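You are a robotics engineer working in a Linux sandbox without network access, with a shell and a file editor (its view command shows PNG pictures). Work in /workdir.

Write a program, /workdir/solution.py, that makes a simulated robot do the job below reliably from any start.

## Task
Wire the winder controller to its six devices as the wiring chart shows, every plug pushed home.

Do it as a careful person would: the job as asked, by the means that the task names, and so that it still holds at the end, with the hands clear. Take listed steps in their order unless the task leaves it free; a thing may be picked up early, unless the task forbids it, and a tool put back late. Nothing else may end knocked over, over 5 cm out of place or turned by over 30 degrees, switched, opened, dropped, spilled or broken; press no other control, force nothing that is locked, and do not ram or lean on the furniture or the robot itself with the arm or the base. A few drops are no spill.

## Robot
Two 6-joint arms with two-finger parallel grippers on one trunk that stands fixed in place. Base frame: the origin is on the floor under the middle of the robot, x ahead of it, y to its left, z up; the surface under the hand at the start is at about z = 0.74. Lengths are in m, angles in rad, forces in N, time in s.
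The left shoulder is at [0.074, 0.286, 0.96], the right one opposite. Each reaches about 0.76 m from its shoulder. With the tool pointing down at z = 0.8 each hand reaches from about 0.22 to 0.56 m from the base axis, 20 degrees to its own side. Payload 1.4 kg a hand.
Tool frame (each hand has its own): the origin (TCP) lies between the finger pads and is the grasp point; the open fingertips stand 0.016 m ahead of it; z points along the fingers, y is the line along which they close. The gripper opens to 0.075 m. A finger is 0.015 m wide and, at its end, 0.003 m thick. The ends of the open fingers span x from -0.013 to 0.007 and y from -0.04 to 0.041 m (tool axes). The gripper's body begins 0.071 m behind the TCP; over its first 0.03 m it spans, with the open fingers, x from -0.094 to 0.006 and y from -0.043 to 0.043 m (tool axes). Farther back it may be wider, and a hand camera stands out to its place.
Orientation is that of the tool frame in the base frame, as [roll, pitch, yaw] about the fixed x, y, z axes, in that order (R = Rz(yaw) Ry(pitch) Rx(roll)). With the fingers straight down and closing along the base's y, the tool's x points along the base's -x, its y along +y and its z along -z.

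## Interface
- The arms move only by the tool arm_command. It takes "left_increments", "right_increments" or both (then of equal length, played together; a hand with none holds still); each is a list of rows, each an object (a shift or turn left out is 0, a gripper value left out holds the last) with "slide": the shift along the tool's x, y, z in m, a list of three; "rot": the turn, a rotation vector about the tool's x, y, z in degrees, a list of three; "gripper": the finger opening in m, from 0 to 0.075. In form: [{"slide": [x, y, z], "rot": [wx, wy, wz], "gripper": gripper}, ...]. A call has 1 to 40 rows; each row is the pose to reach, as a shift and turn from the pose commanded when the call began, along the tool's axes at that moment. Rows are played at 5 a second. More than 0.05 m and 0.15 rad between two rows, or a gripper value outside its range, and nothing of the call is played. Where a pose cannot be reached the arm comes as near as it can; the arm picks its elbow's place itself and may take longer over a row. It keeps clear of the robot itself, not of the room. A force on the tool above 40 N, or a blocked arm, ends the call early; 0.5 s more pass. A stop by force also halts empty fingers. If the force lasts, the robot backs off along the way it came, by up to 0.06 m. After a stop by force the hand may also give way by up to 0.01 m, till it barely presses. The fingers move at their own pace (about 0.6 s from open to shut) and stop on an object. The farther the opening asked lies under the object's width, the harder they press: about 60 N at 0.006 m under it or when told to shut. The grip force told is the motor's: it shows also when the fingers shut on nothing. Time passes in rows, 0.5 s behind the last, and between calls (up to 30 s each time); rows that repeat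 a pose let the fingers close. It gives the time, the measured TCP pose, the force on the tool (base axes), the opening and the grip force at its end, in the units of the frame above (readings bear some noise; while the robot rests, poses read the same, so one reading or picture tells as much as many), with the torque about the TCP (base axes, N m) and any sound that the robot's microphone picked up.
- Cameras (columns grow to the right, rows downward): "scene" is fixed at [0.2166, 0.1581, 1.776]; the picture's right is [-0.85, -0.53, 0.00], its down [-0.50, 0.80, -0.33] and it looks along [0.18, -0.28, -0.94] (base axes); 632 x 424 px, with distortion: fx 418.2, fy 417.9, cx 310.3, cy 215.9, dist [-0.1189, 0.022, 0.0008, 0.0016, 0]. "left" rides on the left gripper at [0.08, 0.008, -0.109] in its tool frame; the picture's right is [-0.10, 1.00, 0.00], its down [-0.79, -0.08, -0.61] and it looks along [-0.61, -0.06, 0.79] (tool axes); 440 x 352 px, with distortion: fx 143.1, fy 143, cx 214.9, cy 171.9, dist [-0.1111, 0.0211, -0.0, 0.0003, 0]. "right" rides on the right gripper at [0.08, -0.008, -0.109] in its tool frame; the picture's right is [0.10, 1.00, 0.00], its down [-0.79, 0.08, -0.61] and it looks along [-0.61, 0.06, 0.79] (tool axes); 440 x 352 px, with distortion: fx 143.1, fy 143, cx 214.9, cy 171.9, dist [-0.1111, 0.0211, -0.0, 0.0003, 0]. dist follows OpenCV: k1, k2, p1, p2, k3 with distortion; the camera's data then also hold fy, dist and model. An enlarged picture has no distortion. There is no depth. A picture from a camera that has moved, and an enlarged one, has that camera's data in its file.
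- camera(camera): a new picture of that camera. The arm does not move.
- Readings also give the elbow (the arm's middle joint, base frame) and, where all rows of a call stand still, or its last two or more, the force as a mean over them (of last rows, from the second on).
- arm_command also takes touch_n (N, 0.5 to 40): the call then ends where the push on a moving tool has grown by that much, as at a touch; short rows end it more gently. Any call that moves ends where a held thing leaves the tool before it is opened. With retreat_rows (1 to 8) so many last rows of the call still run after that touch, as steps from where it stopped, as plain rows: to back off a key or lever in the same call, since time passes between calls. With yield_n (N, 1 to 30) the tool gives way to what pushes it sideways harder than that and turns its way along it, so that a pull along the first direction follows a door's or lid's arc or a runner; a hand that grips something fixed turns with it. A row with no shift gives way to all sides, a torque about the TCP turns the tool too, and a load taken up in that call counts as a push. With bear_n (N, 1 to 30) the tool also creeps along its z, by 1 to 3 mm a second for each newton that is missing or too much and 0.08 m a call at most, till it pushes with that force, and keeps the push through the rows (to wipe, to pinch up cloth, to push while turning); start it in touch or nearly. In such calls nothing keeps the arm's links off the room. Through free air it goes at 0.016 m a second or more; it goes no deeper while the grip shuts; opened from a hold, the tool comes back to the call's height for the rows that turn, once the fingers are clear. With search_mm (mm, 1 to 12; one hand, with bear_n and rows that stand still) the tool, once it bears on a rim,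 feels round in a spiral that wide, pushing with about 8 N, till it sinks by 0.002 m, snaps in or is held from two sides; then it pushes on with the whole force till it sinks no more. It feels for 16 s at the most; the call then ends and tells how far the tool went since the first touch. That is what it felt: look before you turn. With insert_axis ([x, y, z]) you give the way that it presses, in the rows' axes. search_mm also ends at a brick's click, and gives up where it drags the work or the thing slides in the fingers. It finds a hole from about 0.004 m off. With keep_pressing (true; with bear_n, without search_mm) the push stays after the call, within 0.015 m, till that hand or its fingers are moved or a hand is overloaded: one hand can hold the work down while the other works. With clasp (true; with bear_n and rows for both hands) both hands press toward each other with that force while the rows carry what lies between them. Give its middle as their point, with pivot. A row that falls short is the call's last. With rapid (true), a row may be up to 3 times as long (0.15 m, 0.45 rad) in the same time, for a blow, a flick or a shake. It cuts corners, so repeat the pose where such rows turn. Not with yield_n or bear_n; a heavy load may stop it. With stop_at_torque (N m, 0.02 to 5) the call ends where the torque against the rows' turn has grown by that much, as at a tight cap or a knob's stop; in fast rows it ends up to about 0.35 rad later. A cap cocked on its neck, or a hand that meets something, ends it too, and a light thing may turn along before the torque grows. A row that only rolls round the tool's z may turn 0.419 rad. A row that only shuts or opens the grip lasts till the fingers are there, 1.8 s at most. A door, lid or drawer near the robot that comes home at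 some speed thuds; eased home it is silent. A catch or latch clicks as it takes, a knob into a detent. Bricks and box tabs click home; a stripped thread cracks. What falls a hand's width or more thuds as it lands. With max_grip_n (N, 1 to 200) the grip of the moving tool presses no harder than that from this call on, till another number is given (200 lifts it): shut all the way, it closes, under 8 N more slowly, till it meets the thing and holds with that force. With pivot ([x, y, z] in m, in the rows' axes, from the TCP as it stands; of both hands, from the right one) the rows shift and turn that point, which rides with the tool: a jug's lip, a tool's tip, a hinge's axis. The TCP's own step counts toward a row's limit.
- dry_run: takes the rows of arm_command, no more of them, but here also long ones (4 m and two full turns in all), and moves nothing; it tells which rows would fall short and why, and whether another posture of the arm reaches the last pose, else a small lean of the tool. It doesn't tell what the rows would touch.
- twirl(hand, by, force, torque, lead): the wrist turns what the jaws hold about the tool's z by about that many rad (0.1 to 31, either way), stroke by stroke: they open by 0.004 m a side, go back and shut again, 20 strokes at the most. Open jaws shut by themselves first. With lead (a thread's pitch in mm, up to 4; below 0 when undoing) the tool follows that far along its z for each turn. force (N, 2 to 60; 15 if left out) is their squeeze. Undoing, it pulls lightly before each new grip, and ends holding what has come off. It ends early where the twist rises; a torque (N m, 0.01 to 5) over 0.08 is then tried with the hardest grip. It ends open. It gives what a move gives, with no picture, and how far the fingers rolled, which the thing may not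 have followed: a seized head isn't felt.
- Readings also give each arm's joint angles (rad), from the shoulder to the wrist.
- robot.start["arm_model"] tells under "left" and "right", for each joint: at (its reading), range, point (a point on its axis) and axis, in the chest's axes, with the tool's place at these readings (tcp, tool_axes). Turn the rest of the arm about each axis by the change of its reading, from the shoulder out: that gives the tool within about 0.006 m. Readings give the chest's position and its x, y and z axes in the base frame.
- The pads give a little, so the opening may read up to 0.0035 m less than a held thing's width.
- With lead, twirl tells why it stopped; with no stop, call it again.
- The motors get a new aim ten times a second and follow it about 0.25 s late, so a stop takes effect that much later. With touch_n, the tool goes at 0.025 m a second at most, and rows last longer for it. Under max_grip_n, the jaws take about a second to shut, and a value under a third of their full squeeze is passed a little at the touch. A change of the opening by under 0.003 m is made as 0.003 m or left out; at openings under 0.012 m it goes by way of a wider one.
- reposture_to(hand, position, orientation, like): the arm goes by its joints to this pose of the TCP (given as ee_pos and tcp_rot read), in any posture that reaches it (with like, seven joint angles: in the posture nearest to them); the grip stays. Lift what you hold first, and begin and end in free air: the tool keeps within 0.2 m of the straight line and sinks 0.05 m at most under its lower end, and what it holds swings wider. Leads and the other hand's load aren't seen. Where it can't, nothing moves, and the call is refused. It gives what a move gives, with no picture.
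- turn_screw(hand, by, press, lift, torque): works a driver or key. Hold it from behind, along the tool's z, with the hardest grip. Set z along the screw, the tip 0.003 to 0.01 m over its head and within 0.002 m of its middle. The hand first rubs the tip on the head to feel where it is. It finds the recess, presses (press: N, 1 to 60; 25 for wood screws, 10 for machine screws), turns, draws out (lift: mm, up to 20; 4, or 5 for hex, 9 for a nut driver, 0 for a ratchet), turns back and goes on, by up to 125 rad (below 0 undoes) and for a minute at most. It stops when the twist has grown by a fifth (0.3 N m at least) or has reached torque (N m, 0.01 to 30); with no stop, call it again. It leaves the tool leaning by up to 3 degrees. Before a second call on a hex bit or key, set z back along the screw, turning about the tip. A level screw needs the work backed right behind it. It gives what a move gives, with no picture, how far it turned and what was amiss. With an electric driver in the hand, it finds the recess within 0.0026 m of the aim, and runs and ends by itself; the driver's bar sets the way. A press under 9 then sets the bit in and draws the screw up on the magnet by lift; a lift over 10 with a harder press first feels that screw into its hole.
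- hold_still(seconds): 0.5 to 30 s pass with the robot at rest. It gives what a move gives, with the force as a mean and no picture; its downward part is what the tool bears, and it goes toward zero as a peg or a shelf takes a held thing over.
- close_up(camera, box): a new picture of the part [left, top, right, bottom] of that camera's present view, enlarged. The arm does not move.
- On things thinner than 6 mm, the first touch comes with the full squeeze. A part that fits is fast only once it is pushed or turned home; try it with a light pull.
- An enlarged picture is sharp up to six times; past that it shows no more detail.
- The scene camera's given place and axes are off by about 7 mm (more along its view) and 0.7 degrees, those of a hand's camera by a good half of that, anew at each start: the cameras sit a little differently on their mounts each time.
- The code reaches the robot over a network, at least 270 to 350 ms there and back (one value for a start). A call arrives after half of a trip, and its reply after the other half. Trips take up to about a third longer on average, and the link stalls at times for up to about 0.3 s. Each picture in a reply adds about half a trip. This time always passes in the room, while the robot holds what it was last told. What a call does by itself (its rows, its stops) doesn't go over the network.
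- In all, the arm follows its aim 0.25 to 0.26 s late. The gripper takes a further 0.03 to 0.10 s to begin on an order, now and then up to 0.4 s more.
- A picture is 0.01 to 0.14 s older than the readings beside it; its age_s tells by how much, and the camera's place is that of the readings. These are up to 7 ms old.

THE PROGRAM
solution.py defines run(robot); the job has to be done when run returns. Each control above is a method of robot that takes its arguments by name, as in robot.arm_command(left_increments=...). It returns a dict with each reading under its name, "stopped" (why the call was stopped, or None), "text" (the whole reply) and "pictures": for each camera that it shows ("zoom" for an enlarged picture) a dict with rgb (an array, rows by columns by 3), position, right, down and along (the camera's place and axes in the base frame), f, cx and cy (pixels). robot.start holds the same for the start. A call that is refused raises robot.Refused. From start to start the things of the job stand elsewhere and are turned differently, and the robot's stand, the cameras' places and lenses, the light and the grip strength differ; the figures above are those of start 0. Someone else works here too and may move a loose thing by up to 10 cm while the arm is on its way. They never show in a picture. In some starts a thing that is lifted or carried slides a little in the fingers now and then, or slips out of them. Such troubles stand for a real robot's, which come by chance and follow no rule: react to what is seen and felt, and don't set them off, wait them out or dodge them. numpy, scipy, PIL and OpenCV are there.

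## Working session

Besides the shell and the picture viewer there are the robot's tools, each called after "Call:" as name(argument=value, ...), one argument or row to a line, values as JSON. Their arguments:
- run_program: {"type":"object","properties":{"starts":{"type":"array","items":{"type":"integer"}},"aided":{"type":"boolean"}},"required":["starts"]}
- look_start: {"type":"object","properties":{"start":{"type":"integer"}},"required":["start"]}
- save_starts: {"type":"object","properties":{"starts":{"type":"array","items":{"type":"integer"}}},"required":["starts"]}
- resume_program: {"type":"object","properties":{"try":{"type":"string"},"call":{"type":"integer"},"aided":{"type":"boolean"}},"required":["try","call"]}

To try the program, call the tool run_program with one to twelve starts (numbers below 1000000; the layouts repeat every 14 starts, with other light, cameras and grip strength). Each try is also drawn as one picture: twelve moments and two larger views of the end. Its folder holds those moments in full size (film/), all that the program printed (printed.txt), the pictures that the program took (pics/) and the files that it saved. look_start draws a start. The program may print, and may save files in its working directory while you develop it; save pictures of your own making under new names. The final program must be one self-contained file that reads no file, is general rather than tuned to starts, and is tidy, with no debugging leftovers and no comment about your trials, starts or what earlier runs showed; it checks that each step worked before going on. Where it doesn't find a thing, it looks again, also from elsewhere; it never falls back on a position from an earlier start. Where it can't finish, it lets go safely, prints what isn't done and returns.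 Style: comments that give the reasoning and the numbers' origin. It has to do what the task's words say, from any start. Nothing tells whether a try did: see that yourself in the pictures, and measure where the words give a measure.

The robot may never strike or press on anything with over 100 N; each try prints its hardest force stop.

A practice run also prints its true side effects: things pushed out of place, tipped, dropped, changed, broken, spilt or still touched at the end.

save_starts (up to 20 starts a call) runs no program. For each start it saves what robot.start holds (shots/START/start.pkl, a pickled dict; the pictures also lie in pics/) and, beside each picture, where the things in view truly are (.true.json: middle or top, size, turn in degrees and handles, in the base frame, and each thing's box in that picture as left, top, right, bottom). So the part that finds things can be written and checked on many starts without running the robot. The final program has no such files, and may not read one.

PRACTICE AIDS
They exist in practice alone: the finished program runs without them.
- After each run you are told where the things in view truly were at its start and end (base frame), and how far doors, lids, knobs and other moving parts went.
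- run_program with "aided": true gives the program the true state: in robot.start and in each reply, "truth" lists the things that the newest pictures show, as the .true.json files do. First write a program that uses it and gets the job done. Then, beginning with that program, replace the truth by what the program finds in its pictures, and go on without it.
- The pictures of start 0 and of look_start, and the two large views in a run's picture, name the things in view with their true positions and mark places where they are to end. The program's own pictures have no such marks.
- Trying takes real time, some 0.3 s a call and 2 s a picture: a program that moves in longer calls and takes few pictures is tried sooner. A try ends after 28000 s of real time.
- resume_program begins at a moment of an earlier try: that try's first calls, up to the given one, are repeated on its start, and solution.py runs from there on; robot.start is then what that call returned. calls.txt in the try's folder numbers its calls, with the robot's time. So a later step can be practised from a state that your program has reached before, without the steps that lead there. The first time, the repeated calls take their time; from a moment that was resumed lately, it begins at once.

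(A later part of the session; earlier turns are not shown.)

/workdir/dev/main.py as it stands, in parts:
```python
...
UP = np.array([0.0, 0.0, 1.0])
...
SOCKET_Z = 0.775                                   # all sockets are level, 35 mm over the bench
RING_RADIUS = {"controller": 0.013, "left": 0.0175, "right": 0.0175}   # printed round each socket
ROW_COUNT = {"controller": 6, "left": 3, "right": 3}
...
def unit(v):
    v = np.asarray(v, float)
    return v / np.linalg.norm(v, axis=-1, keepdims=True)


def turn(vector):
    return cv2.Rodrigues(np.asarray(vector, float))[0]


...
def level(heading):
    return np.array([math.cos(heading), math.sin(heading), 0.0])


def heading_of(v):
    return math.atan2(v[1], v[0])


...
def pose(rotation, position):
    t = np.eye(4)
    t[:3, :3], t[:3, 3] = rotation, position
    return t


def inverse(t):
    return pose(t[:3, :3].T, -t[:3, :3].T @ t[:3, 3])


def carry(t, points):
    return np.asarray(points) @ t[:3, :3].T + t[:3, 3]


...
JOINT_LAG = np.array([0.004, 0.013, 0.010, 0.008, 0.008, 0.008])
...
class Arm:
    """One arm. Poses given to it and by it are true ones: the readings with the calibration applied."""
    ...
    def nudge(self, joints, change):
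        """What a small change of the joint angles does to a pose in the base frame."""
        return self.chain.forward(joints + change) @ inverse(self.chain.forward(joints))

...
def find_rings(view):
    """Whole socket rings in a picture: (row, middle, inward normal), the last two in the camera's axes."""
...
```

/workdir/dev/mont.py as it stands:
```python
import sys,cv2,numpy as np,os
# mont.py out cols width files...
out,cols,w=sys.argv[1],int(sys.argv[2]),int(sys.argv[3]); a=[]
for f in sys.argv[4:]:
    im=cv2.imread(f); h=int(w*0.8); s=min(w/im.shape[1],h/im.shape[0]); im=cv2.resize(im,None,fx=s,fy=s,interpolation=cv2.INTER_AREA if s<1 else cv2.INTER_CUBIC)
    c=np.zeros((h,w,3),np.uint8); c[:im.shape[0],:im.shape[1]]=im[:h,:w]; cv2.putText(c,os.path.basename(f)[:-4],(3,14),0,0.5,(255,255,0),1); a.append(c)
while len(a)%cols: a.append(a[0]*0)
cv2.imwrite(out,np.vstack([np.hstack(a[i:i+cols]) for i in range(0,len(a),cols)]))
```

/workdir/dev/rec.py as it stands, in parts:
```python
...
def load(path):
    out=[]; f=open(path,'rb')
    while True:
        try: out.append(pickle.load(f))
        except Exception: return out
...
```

Call:
run_program(
  starts=[0,3,5,9],
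)

```text
start 0: the program ran to its end; ended at 59 s after 36 calls; force stops 0; side effects: none; picture: runs/007_start0/film.png
truly, at the start (base frame, m): orange lead middle [0.342, -0.021, 0.743]; orange plug middle [0.319, 0.212, 0.748], turned 5.0 degrees; orange plug middle [0.364, -0.254, 0.748], turned -174.0 degrees; purple lead middle [0.52, -0.221, 0.743]; purple plug middle [0.467, 0.007, 0.748], turned 13.0 degrees; purple plug middle [0.573, -0.448, 0.748], turned -167.0 degrees; yellow lead middle [0.425, -0.181, 0.743]; yellow plug middle [0.401, 0.052, 0.748], turned 6.0 degrees; yellow plug middle [0.448, -0.413, 0.748], turned -175.0 degrees; red lead middle [0.302, -0.123, 0.743]; red plug middle [0.311, 0.111, 0.748], turned -2.0 degrees; red plug middle [0.292, -0.357, 0.748], turned 178.0 degrees; blue lead middle [0.527, -0.051, 0.743]; blue plug middle [0.537, 0.183, 0.748], turned -3.0 degrees; blue plug middle [0.516, -0.284, 0.749], turned 175.0 degrees; white lead middle [0.416, -0.035, 0.744]
truly, at the end (base frame, m): orange lead middle [0.342, -0.021, 0.743]; orange plug middle [0.319, 0.212, 0.748], turned 5.0 degrees; orange plug middle [0.364, -0.254, 0.748], turned -174.0 degrees; purple lead middle [0.52, -0.221, 0.743]; purple plug middle [0.467, 0.007, 0.748], turned 13.0 degrees; purple plug middle [0.573, -0.448, 0.748], turned -167.0 degrees; yellow lead middle [0.425, -0.181, 0.743]; yellow plug middle [0.401, 0.052, 0.748], turned 6.0 degrees; yellow plug middle [0.448, -0.413, 0.748], turned -175.0 degrees; red lead middle [0.302, -0.123, 0.743]; red plug middle [0.311, 0.111, 0.748], turned -2.0 degrees; red plug middle [0.292, -0.357, 0.748], turned 178.0 degrees; blue lead middle [0.527, -0.051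, 0.743]; blue plug middle [0.537, 0.183, 0.748], turned -3.0 degrees; blue plug middle [0.516, -0.284, 0.749], turned 175.0 degrees; white lead middle [0.416, -0.035, 0.744]

start 3: the program ran to its end; ended at 55 s after 36 calls; force stops 0; side effects: none; picture: runs/007_start3/film.png
truly, at the start (base frame, m): orange lead middle [0.321, 0.0, 0.743]; orange plug middle [0.327, 0.234, 0.748], turned -2.0 degrees; orange plug middle [0.314, -0.233, 0.748], turned 178.0 degrees; purple lead middle [0.471, -0.119, 0.744]; purple plug middle [0.43, 0.111, 0.749], turned 19.0 degrees; purple plug middle [0.507, -0.35, 0.748], turned -167.0 degrees; yellow lead middle [0.377, -0.1, 0.743]; yellow plug middle [0.351, 0.132, 0.748], turned 7.0 degrees; yellow plug middle [0.404, -0.333, 0.748], turned -174.0 degrees; red lead middle [0.275, -0.079, 0.743]; red plug middle [0.24, 0.153, 0.748], turned 8.0 degrees; red plug middle [0.309, -0.31, 0.748], turned -172.0 degrees; blue lead middle [0.514, 0.058, 0.743]; blue plug middle [0.537, 0.291, 0.748], turned -8.0 degrees; blue plug middle [0.496, -0.175, 0.748], turned 178.0 degrees; white lead middle [0.453, 0.015, 0.744]
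truly, at the end (base frame, m): orange lead middle [0.321, 0.0, 0.743]; orange plug middle [0.327, 0.234, 0.748], turned -2.0 degrees; orange plug middle [0.314, -0.233, 0.748], turned 178.0 degrees; purple lead middle [0.471, -0.119, 0.744]; purple plug middle [0.43, 0.111, 0.749], turned 19.0 degrees; purple plug middle [0.507, -0.35, 0.748], turned -167.0 degrees; yellow lead middle [0.377, -0.1, 0.743]; yellow plug middle [0.351, 0.132, 0.748], turned 7.0 degrees; yellow plug middle [0.404, -0.333, 0.748], turned -174.0 degrees; red lead middle [0.275, -0.079, 0.743]; red plug middle [0.24, 0.153, 0.748], turned 8.0 degrees; red plug middle [0.309, -0.31, 0.748], turned -172.0 degrees; blue lead middle [0.514, 0.058, 0.743]; blue plug middle [0.537, 0.291, 0.748], turned -8.0 degrees; blue plug middle [0.496, -0.175, 0.748], turned 178.0 degrees; white lead middle [0.453, 0.015, 0.744]

start 5: the program ran to its end; ended at 57 s after 36 calls; force stops 0; side effects: none; picture: runs/007_start5/film.png
truly, at the start (base frame, m): orange lead middle [0.28, 0.02, 0.743]; orange plug middle [0.269, 0.254, 0.748], turned 3.0 degrees; orange plug middle [0.291, -0.214, 0.748], turned -177.0 degrees; purple lead middle [0.453, -0.11, 0.743]; purple plug middle [0.428, 0.121, 0.748], turned 3.0 degrees; purple plug middle [0.498, -0.338, 0.748], turned -173.0 degrees; yellow lead middle [0.339, -0.013, 0.743]; yellow plug middle [0.336, 0.221, 0.748], turned 1.0 degrees; yellow plug middle [0.342, -0.246, 0.748], turned -179.0 degrees; red lead middle [0.239, -0.089, 0.743]; red plug middle [0.245, 0.145, 0.748], turned -2.0 degrees; red plug middle [0.232, -0.323, 0.748], turned 178.0 degrees; blue lead middle [0.482, -0.027, 0.744]; blue plug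 middle [0.503, 0.206, 0.748], turned -4.0 degrees; blue plug middle [0.442, -0.257, 0.749], turned 169.0 degrees; white lead middle [0.396, -0.006, 0.743]
truly, at the end (base frame, m): orange lead middle [0.28, 0.02, 0.743]; orange plug middle [0.269, 0.254, 0.748], turned 3.0 degrees; orange plug middle [0.291, -0.214, 0.748], turned -177.0 degrees; purple lead middle [0.453, -0.11, 0.743]; purple plug middle [0.428, 0.121, 0.748], turned 3.0 degrees; purple plug middle [0.498, -0.338, 0.748], turned -173.0 degrees; yellow lead middle [0.339, -0.013, 0.743]; yellow plug middle [0.336, 0.221, 0.748], turned 1.0 degrees; yellow plug middle [0.342, -0.246, 0.748], turned -179.0 degrees; red lead middle [0.239, -0.089, 0.743]; red plug middle [0.245, 0.145, 0.748], turned -2.0 degrees; red plug middle [0.232, -0.323, 0.748], turned 178.0 degrees; blue lead middle [0.482, -0.027, 0.744]; blue plug middle [0.503, 0.206, 0.748], turned -4.0 degrees; blue plug middle [0.442, -0.257, 0.749], turned 169.0 degrees; white lead middle [0.396, -0.006, 0.743]

start 9: the program ran to its end; ended at 56 s after 36 calls; force stops 0; side effects: none; picture: runs/007_start9/film.png
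truly, at the start (base frame, m): orange lead middle [0.242, -0.023, 0.743]; orange plug middle [0.217, 0.21, 0.748], turned 6.0 degrees; orange plug middle [0.266, -0.255, 0.748], turned -174.0 degrees; purple lead middle [0.42, -0.168, 0.744]; purple plug middle [0.384, 0.058, 0.748], turned -5.0 degrees; purple plug middle [0.464, -0.393, 0.748], turned -178.0 degrees; yellow lead middle [0.287, -0.176, 0.743]; yellow plug middle [0.269, 0.057, 0.748], turned 4.0 degrees; yellow plug middle [0.304, -0.41, 0.748], turned -176.0 degrees; red lead middle [0.177, -0.106, 0.743]; red plug middle [0.176, 0.128, 0.748], turned 0.0 degrees; red plug middle [0.177, -0.34, 0.748], turned -180.0 degrees; blue lead middle [0.443, -0.011, 0.743]; blue plug middle [0.478, 0.22, 0.748], turned -8.0 degrees; blue plug middle [0.401, -0.241, 0.748], turned 170.0 degrees; white lead middle [0.373, -0.084, 0.743]
truly, at the end (base frame, m): orange lead middle [0.242, -0.023, 0.743]; orange plug middle [0.217, 0.21, 0.748], turned 6.0 degrees; orange plug middle [0.266, -0.255, 0.748], turned -174.0 degrees; purple lead middle [0.42, -0.168, 0.744]; purple plug middle [0.384, 0.058, 0.748], turned -5.0 degrees; purple plug middle [0.464, -0.393, 0.748], turned -178.0 degrees; yellow lead middle [0.287, -0.176, 0.743]; yellow plug middle [0.269, 0.057, 0.748], turned 4.0 degrees; yellow plug middle [0.304, -0.41, 0.748], turned -176.0 degrees; red lead middle [0.177, -0.106, 0.743]; red plug middle [0.176, 0.128, 0.748], turned 0.0 degrees; red plug middle [0.177, -0.34, 0.748], turned -180.0 degrees; blue lead middle [0.443, -0.011, 0.743]; blue plug middle [0.478, 0.22, 0.748], turned -8.0 degrees; blue plug middle [0.401, -0.241, 0.748], turned 170.0 degrees; white lead middle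 [0.373, -0.084, 0.743]
```

```bash
cd /workdir; python3 dev/mont.py v/a.png 4 390 $(ls runs/007_start9/pics/*zoom.png)
```

```text
(no output)
```

View /workdir/v/a.png

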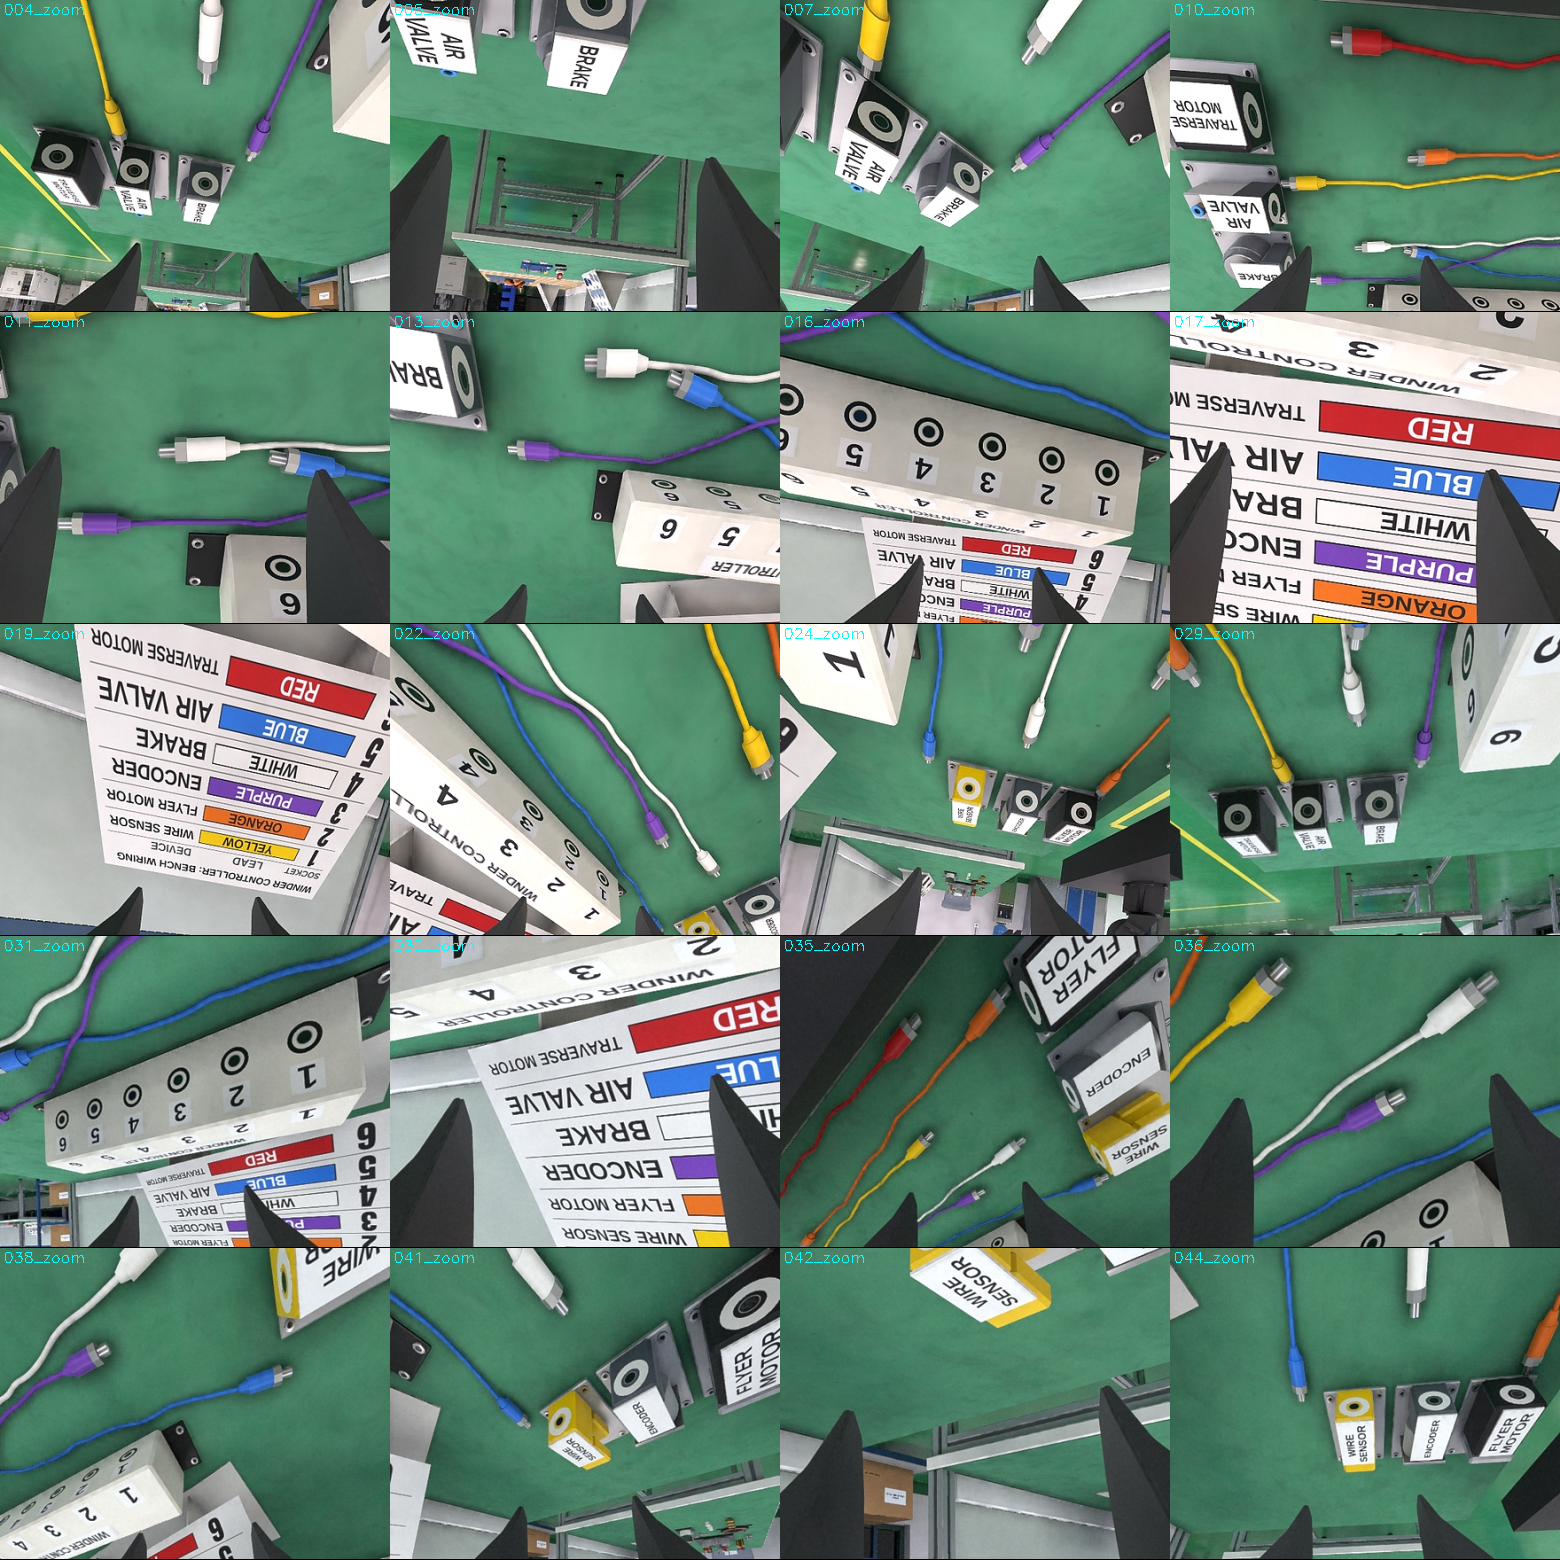

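```bash
cd /workdir; cat > dev/t8.py <<'E'
import sys,pickle,time,glob; sys.path.insert(0,'dev')
from main import *
np.set_printoptions(precision=4,suppress=True,linewidth=170)
def apexes(views):
    v=views[0]; light=np.max([cv2.GaussianBlur(w.rgb.astype(np.float32),(0,0),1) for w in views],0)
    return light
for f in sorted(glob.glob('runs/007*/survey.pkl')):
    V,M,st=pickle.load(open(f,'rb'))
    class Fake: start=st
    A={s:Arm(Fake,s) for s in ('left','right')}
    obs=[]
    for v in V:
        v.rgb=v.rgb.astype(np.float32); v.rings=find_rings(v)
    print(f,[(v.arm[0]+v.tag[0],''.join(r[0][0] for r in v.rings)) for v in V])
    # landmarks from whole rows
    marks={}
    for row,n in ROW_COUNT.items():
        for v in V:
            r=[x for x in v.rings if x[0]==row]
            if len(r)==n:
                r.sort(key=lambda x:-carry(v.camera,x[1])[1 if row=='controller' else 0])
                for k,x in enumerate(r):
                    obs.append((v,(row,k),x[1],x[2])); marks.setdefault((row,k),np.r_[carry(v.camera,x[1]),heading_of(v.camera[:3,:3]@x[2])])
    keys=list(marks); x=np.r_[np.zeros(36),1,1,np.concatenate([marks[k] for k in keys])]
    def cam(v,x,mode):
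        a=A[v.arm]; p=x[:18] if v.arm=='left' else x[18:36]; dq=p[:6].copy()
        if 'b' in mode: dq+=p[12:18]*v.lag/JOINT_LAG
        return a.nudge(v.joints,dq)@v.stated@pose(turn(p[6:9]),p[9:12])
    def res(x,mode):
        out=[]; C={id(v):cam(v,x,mode) for v in V if v.rings}; m=x[38:].reshape(-1,4)
        for v,k,c,n in obs:
            T=C[id(v)]; P=m[keys.index(k)]; c=c*x[36 if k[0]=='controller' else 37]
            e=(carry(inverse(T),P[:3])-c)*1000; u=unit(c); e=e-0.7*u*(u@e)
            out+=[e,np.degrees(np.cross(T[:3,:3]@n,level(P[3])))*0.4]
        pr=np.tile(np.r_[[0.03]*6,[0.006]*3,[0.003]*3,[0.005]*6],2)
        return np.r_[np.concatenate(out),x[:36]/pr*0.7,(m[:,2]-m[:,2].mean())*2000]
    for it in range(2):
        x=least_squares(res,x,args=('',),loss='soft_l1',x_scale=0.01,max_nfev=10).x
        m=x[38:].reshape(-1,4); obs=[]
        for v in V:
            for row,c,n in v.rings:
                d=np.linalg.norm(m[:,:3]-carry(cam(v,x,''),c),axis=1); j=d.argmin()
                if d[j]<0.025: obs.append((v,keys[j],c,n))
    for mode in ('','b'):
        x=least_squares(res,x,args=(mode,),loss='soft_l1',x_scale=0.01,max_nfev=10).x
        r=res(x,mode)[:6*len(obs)].reshape(-1,6); print(mode,len(obs),'rms',np.sqrt((r**2).mean(0)).round(2),'scale',x[36:38])
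        for p in (x[:18],x[18:36]): print('   ',np.degrees(p[:9]).round(1),(p[9:12]*1000).round(1),(p[12:]*1000).round(1))
    m=x[38:].reshape(-1,4); h=m[:6,3].mean(); Rm=turn(h*UP); print('origin',m[0,:3],np.degrees(h).round(1))
    print(np.c_[((m[:,:2]-m[0,:2])@Rm[:2,:2])*1000,np.degrees(m[:,3]-h)].round(1).T)
    E=np.array([(T[:3,3]-rd[:3,3])*1000 for s,q0,q1,T,rd,lag in M]); print('move err rms',np.sqrt((E**2).mean(0)),np.abs(E).max(0))
E
python3 dev/t8.py
```

```text
runs/007_start0/survey.pkl [('rr', 'rrr'), ('rf', ''), ('rr', 'rrr'), ('rt', 'r'), ('rf', ''), ('rt', 'cr'), ('rr', 'cccccc'), ('rf', ''), ('rc', ''), ('rt', 'ccc'), ('rr', 'lll'), ('lr', 'rrr'), ('lr', 'cccccc'), ('lf', 'c'), ('lt', ''), ('lf', ''), ('lt', 'c'), ('lr', 'lll'), ('lf', ''), ('lr', 'lll')]
 38 rms [0.67 0.36 0.7  0.14 0.4  0.23] scale [1.0185 1.0232]
    [ 1.5  0.3 -0.3 -0.1  3.  -0.4  0.1  0.4  0.2] [ 1.6 -1.4 -9.8] [ 0. -0.  0.  0. -0. -0.]
    [ 0.8  0.4  0.4  0.7  2.9 -0.1 -0.1 -0.1 -0.2] [ 2.6 -0.2  2.3] [ 0. -0.  0.  0.  0.  0.]
b 38 rms [0.35 0.27 0.46 0.16 0.31 0.21] scale [1.0283 1.0335]
    [ 1.3  0.8 -1.9  0.8  3.4 -0.5 -0.   0.1  0.1] [ 1.6 -1.9 -6.1] [-1.8 -1.   1.5 -6.1 -0.8  0.9]
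    [ 0.3  0.6 -0.7  1.1  2.7 -0.4 -0.1 -0.1 -0.2] [ 1.8 -1.4  4.4] [-1.7 -4.9  0.6  0.7 -1.2 -3. ]
origin [0.5761 0.0479 0.7813] -0.7
[[   0.     0.4    0.3    0.5    0.3   -0.3  -55.3 -147.4 -239.4  -55.7 -148.  -239.8]
 [   0.   -60.9 -122.2 -183.5 -244.2 -305.3  194.7  194.3  193.9 -500.2 -499.7 -499.5]
 [   0.3    0.7   -0.2    0.    -0.8    0.1   89.6   90.    90.2  -90.   -90.   -89.7]]
move err rms [1.2079 1.0973 1.5624] [2.4843 2.8241 3.6435]
runs/007_start3/survey.pkl [('rr', 'rrr'), ('rf', ''), ('rr', 'rr'), ('rt', ''), ('rf', ''), ('rt', ''), ('rr', 'cccccc'), ('rf', ''), ('rc', ''), ('rt', 'ccc'), ('rr', 'lll'), ('lr', 'rrr'), ('lr', 'cccccc'), ('lf', ''), ('lt', 'll'), ('lf', ''), ('lt', 'l'), ('lr', 'lll'), ('lf', 'l'), ('lr', 'lll')]
 36 rms [0.74 0.55 0.51 0.17 0.26 0.35] scale [1.0039 1.0021]
    [ 0.4 -0.3  1.8  0.7  0.6  1.4 -0.2 -0.1 -1.2] [ 0.9 -5.1  0.5] [-0.  0.  0.  0.  0. -0.]
    [-0.1  0.6  0.2  2.3 -1.  -0.3  0.2  0.2 -0. ] [ 2.4 -0.1 -1.1] [ 0. -0.  0. -0. -0. -0.]
b 36 rms [0.2  0.31 0.39 0.18 0.18 0.17] scale [1.0254 1.0161]
    [ 0.2 -1.5  2.7  0.8  0.8  2.8  0.1 -0.2 -0.3] [-0.3 -4.8  0.8] [-0.1  2.3  1.8 -3.5 -0.4 -2.5]
    [ 0.2  0.3  0.1  2.1 -0.7 -0.9  0.2  0.5  0.2] [ 2.  -0.4 -2.4] [-0.1  0.   1.1 -1.3 -2.3 -6.3]
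origin [0.5098 0.1062 0.7805] -0.2
[[   0.    -0.1    0.1    0.3    0.4    0.2  -56.3 -147.1 -237.9  -52.7 -143.5 -234.4]
 [   0.   -60.9 -121.6 -182.4 -243.3 -303.8  188.   189.1  189.4 -497.2 -497.1 -498.7]
 [   0.5    0.3    0.4   -0.1   -0.6   -0.5   88.9   89.4   89.6  -89.8  -89.8  -89.4]]
move err rms [1.2343 1.7332 2.5034] [3.1431 3.2137 7.5268]
runs/007_start5/survey.pkl [('rr', 'rrr'), ('rf', ''), ('rr', 'rrr'), ('rt', ''), ('rf', ''), ('rt', ''), ('rr', 'cccccc'), ('rf', ''), ('rc', ''), ('rt', 'cc'), ('rr', 'll'), ('lr', 'rr'), ('lr', 'cccccc'), ('lf', ''), ('lt', 'lll'), ('lf', ''), ('lt', 'cl'), ('lr', 'lll'), ('lf', 'l'), ('lr', 'lll')]
 36 rms [0.57 0.58 0.62 0.3  0.29 0.16] scale [1.0221 1.0253]
    [ 2.1  1.   1.4 -5.1  2.   1.   0.2  0.1  0.1] [-2.6 -0.4 -2. ] [-0. -0. -0.  0.  0. -0.]
    [-0.4  1.7  0.5 -0.5  2.9 -6.5  0.1 -0.6 -0.7] [  0.2  -5.4 -13.8] [-0.  0.  0.  0.  0.  0.]
b 36 rms [0.28 0.41 0.43 0.27 0.25 0.15] scale [1.0123 1.021 ]
    [ 2.3  0.6  0.1 -3.7  2.7  1.2  0.3 -0.  -0.1] [ 0.  -2.8  0.1] [-4.3 -3.5 -1.4 -2.8 -2.3 -3. ]
    [-0.5  1.9 -1.1  0.2  2.7 -6.9  0.1 -0.3 -0.4] [ -0.1  -4.1 -12.2] [-2.8 -5.   2.4  0.7 -0.4 -7.6]
origin [0.529  0.0884 0.7737] -1.6
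[[   0.     0.    -0.     0.3    0.9    0.9  -54.3 -145.2 -236.3  -50.9 -141.4 -232.6]
 [   0.   -60.5 -121.  -181.5 -242.2 -303.   192.1  192.5  193.  -497.4 -498.3 -498.4]
 [   0.2    0.6    0.1   -0.1   -0.2   -0.6   89.4   89.6   89.6  -89.7  -89.6  -89.7]]
move err rms [0.752  0.9706 1.5492] [1.2922 2.3    3.9525]
runs/007_start9/survey.pkl [('rr', 'rrr'), ('rf', ''), ('rr', 'r'), ('rt', 'cc'), ('rf', 'c'), ('rt', ''), ('rr', 'ccccc'), ('rf', ''), ('rc', ''), ('rt', 'ccl'), ('rr', 'lll'), ('lr', 'rrr'), ('lr', 'cccccc'), ('lf', ''), ('lt', ''), ('lf', 'c'), ('lt', ''), ('lr', 'll'), ('lf', ''), ('lr', 'lll')]
 33 rms [0.59 0.41 0.54 0.14 0.4  0.17] scale [1.0259 1.0147]
    [-0.   1.   1.7 -3.  -0.4  0.9 -0.1 -0.  -0. ] [-1.  -0.2 -7.3] [-0.  0.  0.  0. -0. -0.]
    [-0.   1.5  1.1 -2.6  0.5 -4.7 -0.6  0.2 -0. ] [ 2.9 -1.2 -3. ] [ 0. -0. -0. -0.  0. -0.]
b 33 rms [0.23 0.35 0.48 0.16 0.25 0.19] scale [1.0331 1.021 ]
    [-0.1 -0.2  0.1 -0.3  0.1  1.3  0.1 -0.  -0. ] [-1.1 -2.2 -3.4] [-1.5  0.1  1.3 -5.5 -2.3 -0.9]
    [ 0.7  0.7 -0.7 -0.8  0.9 -4.8 -0.6  0.3  0.1] [ 0.5 -3.4 -0.2] [-4.5  0.4  4.8 -1.1 -2.2 -2.2]
origin [0.4755 0.0511 0.7781] 0.3
[[   0.    -0.4   -0.8   -1.    -1.4   -0.4  -55.6 -147.1 -238.6  -58.3 -149.8 -241.8]
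 [   0.   -60.8 -121.6 -182.7 -242.9 -304.3  193.8  195.1  195.7 -496.9 -496.9 -498.4]
 [   0.1    0.1   -0.1    0.3   -0.5    0.2   88.7   89.6   89.4  -89.6  -89.8  -89.4]]
move err rms [1.0961 1.7201 1.5442] [2.1576 4.8    2.8985]
```

```bash
cd /workdir; ls -la . src dev runs; cat src/10_base.py
```

```text
.:
total 40
drwxr-xr-x  9 agent agent 4096 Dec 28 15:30 .
drwxr-xr-x 22 root  root  4096 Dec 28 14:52 ..
drwxr-xr-x  3 agent agent 4096 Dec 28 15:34 dev
drwxr-xr-x  2 agent agent 4096 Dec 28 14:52 pics
drwxr-xr-x 13 agent agent 4096 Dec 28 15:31 runs
drwxr-xr-x 16 agent agent 4096 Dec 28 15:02 shots
-rw-r--r--  1 agent agent 1686 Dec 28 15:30 solution.py
drwxr-xr-x  2 agent agent 4096 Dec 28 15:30 src
drwxr-xr-x  3 agent agent 4096 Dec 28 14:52 start0
drwxr-xr-x  2 agent agent 4096 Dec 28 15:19 v

dev:
total 88
drwxr-xr-x 3 agent agent  4096 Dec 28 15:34 .
drwxr-xr-x 9 agent agent  4096 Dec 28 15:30 ..
drwxr-xr-x 2 agent agent  4096 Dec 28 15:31 __pycache__
-rwxr-xr-x 1 agent agent    50 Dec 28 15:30 build.sh
-rw-r--r-- 1 agent agent  4630 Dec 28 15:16 lib0.py
-rw-r--r-- 1 agent agent 20057 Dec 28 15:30 main.py
-rw-r--r-- 1 agent agent   585 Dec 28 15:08 mont.py
-rw-r--r-- 1 agent agent   717 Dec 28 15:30 rec.py
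-rw-r--r-- 1 agent agent  2926 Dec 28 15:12 rings0.py
-rw-r--r-- 1 agent agent  1086 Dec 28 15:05 t1.py
-rw-r--r-- 1 agent agent   514 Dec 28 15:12 t2.py
-rw-r--r-- 1 agent agent  2756 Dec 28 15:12 t3.py
-rw-r--r-- 1 agent agent   641 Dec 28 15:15 t4.py
-rw-r--r-- 1 agent agent  1697 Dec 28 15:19 t5.py
-rw-r--r-- 1 agent agent   581 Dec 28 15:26 t6.py
-rw-r--r-- 1 agent agent  1124 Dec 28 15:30 t7.py
-rw-r--r-- 1 agent agent  2912 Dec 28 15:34 t8.py

runs:
total 52
drwxr-xr-x 13 agent agent 4096 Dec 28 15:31 .
drwxr-xr-x  9 agent agent 4096 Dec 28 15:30 ..
drwxr-xr-x  4 agent agent 4096 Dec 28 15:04 002_start0
drwxr-xr-x  4 agent agent 4096 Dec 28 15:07 003_start0
drwxr-xr-x  4 agent agent 4096 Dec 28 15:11 004_start0
drwxr-xr-x  4 agent agent 4096 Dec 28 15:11 004_start3
drwxr-xr-x  4 agent agent 4096 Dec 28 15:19 005_start0
drwxr-xr-x  4 agent agent 4096 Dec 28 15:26 006_start0
drwxr-xr-x  4 agent agent 4096 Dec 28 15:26 006_start8
drwxr-xr-x  4 agent agent 4096 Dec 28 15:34 007_start0
drwxr-xr-x  4 agent agent 4096 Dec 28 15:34 007_start3
drwxr-xr-x  4 agent agent 4096 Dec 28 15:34 007_start5
drwxr-xr-x  4 agent agent 4096 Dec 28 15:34 007_start9

src:
total 32
drwxr-xr-x 2 agent agent 4096 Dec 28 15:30 .
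drwxr-xr-x 9 agent agent 4096 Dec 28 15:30 ..
-rw-r--r-- 1 agent agent 7786 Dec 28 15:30 10_base.py
-rw-r--r-- 1 agent agent 7191 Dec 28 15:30 20_arm.py
-rw-r--r-- 1 agent agent 5080 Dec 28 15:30 30_rings.py
import math

import cv2
import numpy as np
from scipy.ndimage import map_coordinates
from scipy.optimize import least_squares, linear_sum_assignment
from scipy.spatial.transform import Rotation

rad = math.radians
UP = np.array([0.0, 0.0, 1.0])

# ---- Sizes of the parts (m), measured in enlarged pictures -------------------------------
BENCH_Z = 0.74
SOCKET_Z = 0.775                                   # all sockets are level, 35 mm over the bench
RING_RADIUS = {"controller": 0.013, "left": 0.0175, "right": 0.0175}   # printed round each socket
ROW_COUNT = {"controller": 6, "left": 3, "right": 3}
# A plug along its axis, from its middle: cone, coloured barrel, nut, pin.
TAIL, BARREL_REAR, BARREL_FRONT, NUT_FRONT, PIN_TIP = -0.028, -0.018, 0.008, 0.016, 0.028
CONE_RADII, BARREL_RADIUS, NUT_RADIUS, PIN_RADIUS = (0.0035, 0.006), 0.008, 0.0087, 0.0049
LYING_Z = BENCH_Z + 0.0083                         # axis of a plug that lies on its nut's flat


class Trouble(Exception):
    """A step did not work; the message says which."""


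# ---- Geometry ----------------------------------------------------------------------------
def unit(v):
    v = np.asarray(v, float)
    return v / np.linalg.norm(v, axis=-1, keepdims=True)


def turn(vector):
    return cv2.Rodrigues(np.asarray(vector, float))[0]


def turn_vector(matrix):
    return Rotation.from_matrix(matrix).as_rotvec()


def wrap(angle):
    return (angle + math.pi) % (2 * math.pi) - math.pi


def level(heading):
    return np.array([math.cos(heading), math.sin(heading), 0.0])


def heading_of(v):
    return math.atan2(v[1], v[0])


def angle_about(axis, a, b):
    """The turn about the axis that brings a in line with b."""
    return math.atan2(np.linalg.det([axis, a, b]), a @ b - (a @ axis) * (b @ axis))


def pose(rotation, position):
    t = np.eye(4)
    t[:3, :3], t[:3, 3] = rotation, position
    return t


def inverse(t):
    return pose(t[:3, :3].T, -t[:3, :3].T @ t[:3, 3])


def carry(t, points):
    return np.asarray(points) @ t[:3, :3].T + t[:3, 3]


def shifted(t, shift):
    return pose(t[:3, :3], t[:3, 3] + shift)


def between(a, b, share):
    rotation = turn(share * turn_vector(b[:3, :3] @ a[:3, :3].T)) @ a[:3, :3]
    return pose(rotation, a[:3, 3] + share * (b[:3, 3] - a[:3, 3]))


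def gap(a, b):
    """Distance and angle between two poses."""
    return np.linalg.norm(a[:3, 3] - b[:3, 3]), np.linalg.norm(turn_vector(a[:3, :3] @ b[:3, :3].T))


def tool_axes(heading, tilt, roll=0.0):
    """Fingers down and tilted forward along the heading, the camera behind; rolled about the heading."""
    ahead = level(heading)
    x = -math.cos(tilt) * ahead - math.sin(tilt) * UP
    z = math.sin(tilt) * ahead - math.cos(tilt) * UP
    return turn(roll * ahead) @ np.column_stack([x, np.cross(z, x), z])


class Chain:
    """An arm's kinematics: a base turn, three parallel pitch joints and two wrist joints that cross."""
    JOINTS = [0, 1, 3, 4, 5, 6]                    # the third of the seven readings is a dummy

    def __init__(self, start, side):
        model = start["arm_model"][side]
        chest = pose(np.array(start["chest axes"]).T, start["chest position"])
        self.zero, self.limits, point, axis = (np.array(model[key])[self.JOINTS]
                                               for key in ("at", "range", "point", "axis"))
        self.point, self.axis = carry(chest, point), unit(axis @ chest[:3, :3].T)
        self.tool = chest @ pose(Rotation.from_matrix(np.array(model["tool_axes"]).T).as_matrix(), model["tcp"])
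        self.wrist = self.point[4] + self.axis[4] * ((self.point[5] - self.point[4]) @ self.axis[4])
        self.wrist_in_tool = carry(inverse(self.tool), self.wrist)

    def forward(self, joints):
        t = np.eye(4)
        for axis, point, angle in zip(self.axis, self.point, joints - self.zero):
            rotation = turn(axis * angle)
            t = t @ pose(rotation, point - rotation @ point)
        return t @ self.tool

    def solve(self, tool):
        """Joint angles for a tool pose, and how far (rad) the tightest is from its limit; below 0: no reach."""
        axis, point, pitch = self.axis, self.point, self.axis[1]
        wrist = carry(tool, self.wrist_in_tool)
        base = angle_about(axis[0], self.wrist - point[0], wrist - point[0])
        undo = turn(-base * axis[0])
        rest = undo @ tool[:3, :3] @ self.tool[:3, :3].T
        # The wrist's swing alone takes the last axis out of the arm's plane.
        swing = (math.asin(np.clip(pitch @ rest @ axis[5], -1, 1)) - math.asin(pitch @ axis[5]))
        swing *= np.sign(np.linalg.det([pitch, axis[4], axis[5]]))
        swung = turn(swing * axis[4])
        total = angle_about(pitch, swung @ axis[5], rest @ axis[5])
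        pitched = turn(total * pitch)
        spin = angle_about(axis[5], axis[4], (pitched @ swung).T @ rest @ axis[4])
        # Upper arm and forearm make a triangle with the line from the shoulder to the fourth joint.
        line = undo @ (wrist - point[0]) + point[0] - pitched @ (self.wrist - point[3]) - point[1]
        upper, fore = point[2] - point[1], point[3] - point[2]
        cosine = (line @ line - upper @ upper - fore @ fore) / (2 * np.linalg.norm(upper) * np.linalg.norm(fore))
        bend = math.acos(np.clip(cosine, -1, 1))
        elbow = bend - angle_about(pitch, upper, fore)
        shoulder = angle_about(pitch, upper + turn(elbow * pitch) @ fore, line)
        joints = self.zero + [base, shoulder, elbow, wrap(total - shoulder - elbow), swing, spin]
        joints[5] = wrap(joints[5])
        room = min((joints - self.limits[:, 0]).min(), (self.limits[:, 1] - joints).min())
        # An elbow that is nearly straight cannot push along the arm, so it counts as a limit too.
        return joints, (min(room, bend - 0.25) if abs(cosine) < 1 else -1.0)


class View:
    """A picture, with the camera's pose (axes: right, down, along) in the base frame."""

    def __init__(self, picture):
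        self.rgb = picture["rgb"].astype(np.float32)
        self.f = picture["f"]
        self.centre = np.array([picture["cx"], picture["cy"]])
        self.dist = np.array(picture.get("dist", np.zeros(5)), float)
        axes = np.column_stack([picture[key] for key in ("right", "down", "along")])
        self.camera = pose(Rotation.from_matrix(axes).as_matrix(), picture["position"])

    @property
    def eye(self):
        return self.camera[:3, 3]

    def project(self, points):
        local = (np.asarray(points) - self.eye) @ self.camera[:3, :3]
        flat = local[..., :2] / np.maximum(local[..., 2:], 1e-3)
        square = (flat ** 2).sum(-1, keepdims=True)
        return self.centre + self.f * flat * (1 + self.dist[0] * square + self.dist[1] * square ** 2)

    def rays(self, pixels):
        """Lines of sight in the camera's own axes (for enlarged pictures, which have no distortion)."""
        flat = (np.asarray(pixels, float) - self.centre) / self.f
        return unit(np.concatenate([flat, np.ones_like(flat[..., :1])], -1))

    def on_level(self, pixels, height):
        rays = self.rays(pixels) @ self.camera[:3, :3].T
        return self.eye + rays * (height - self.eye[2]) / np.minimum(rays[..., 2:], -1e-3)

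    def inside(self, pixels, margin=0):
        size = np.array(self.rgb.shape[1::-1])
        return ((pixels >= margin) & (pixels <= size - 1 - margin)).all(-1)

    def pixel_size(self, point):
        return np.linalg.norm(point - self.eye) / self.f


def sample(image, pixels):
    """Bilinear values of a grey or colour image."""
    where = [pixels[..., 1], pixels[..., 0]]
    if image.ndim == 2:
        return map_coordinates(image, where, order=1, mode="nearest")
    return np.stack([sample(image[..., k], pixels) for k in range(image.shape[2])], -1)
```

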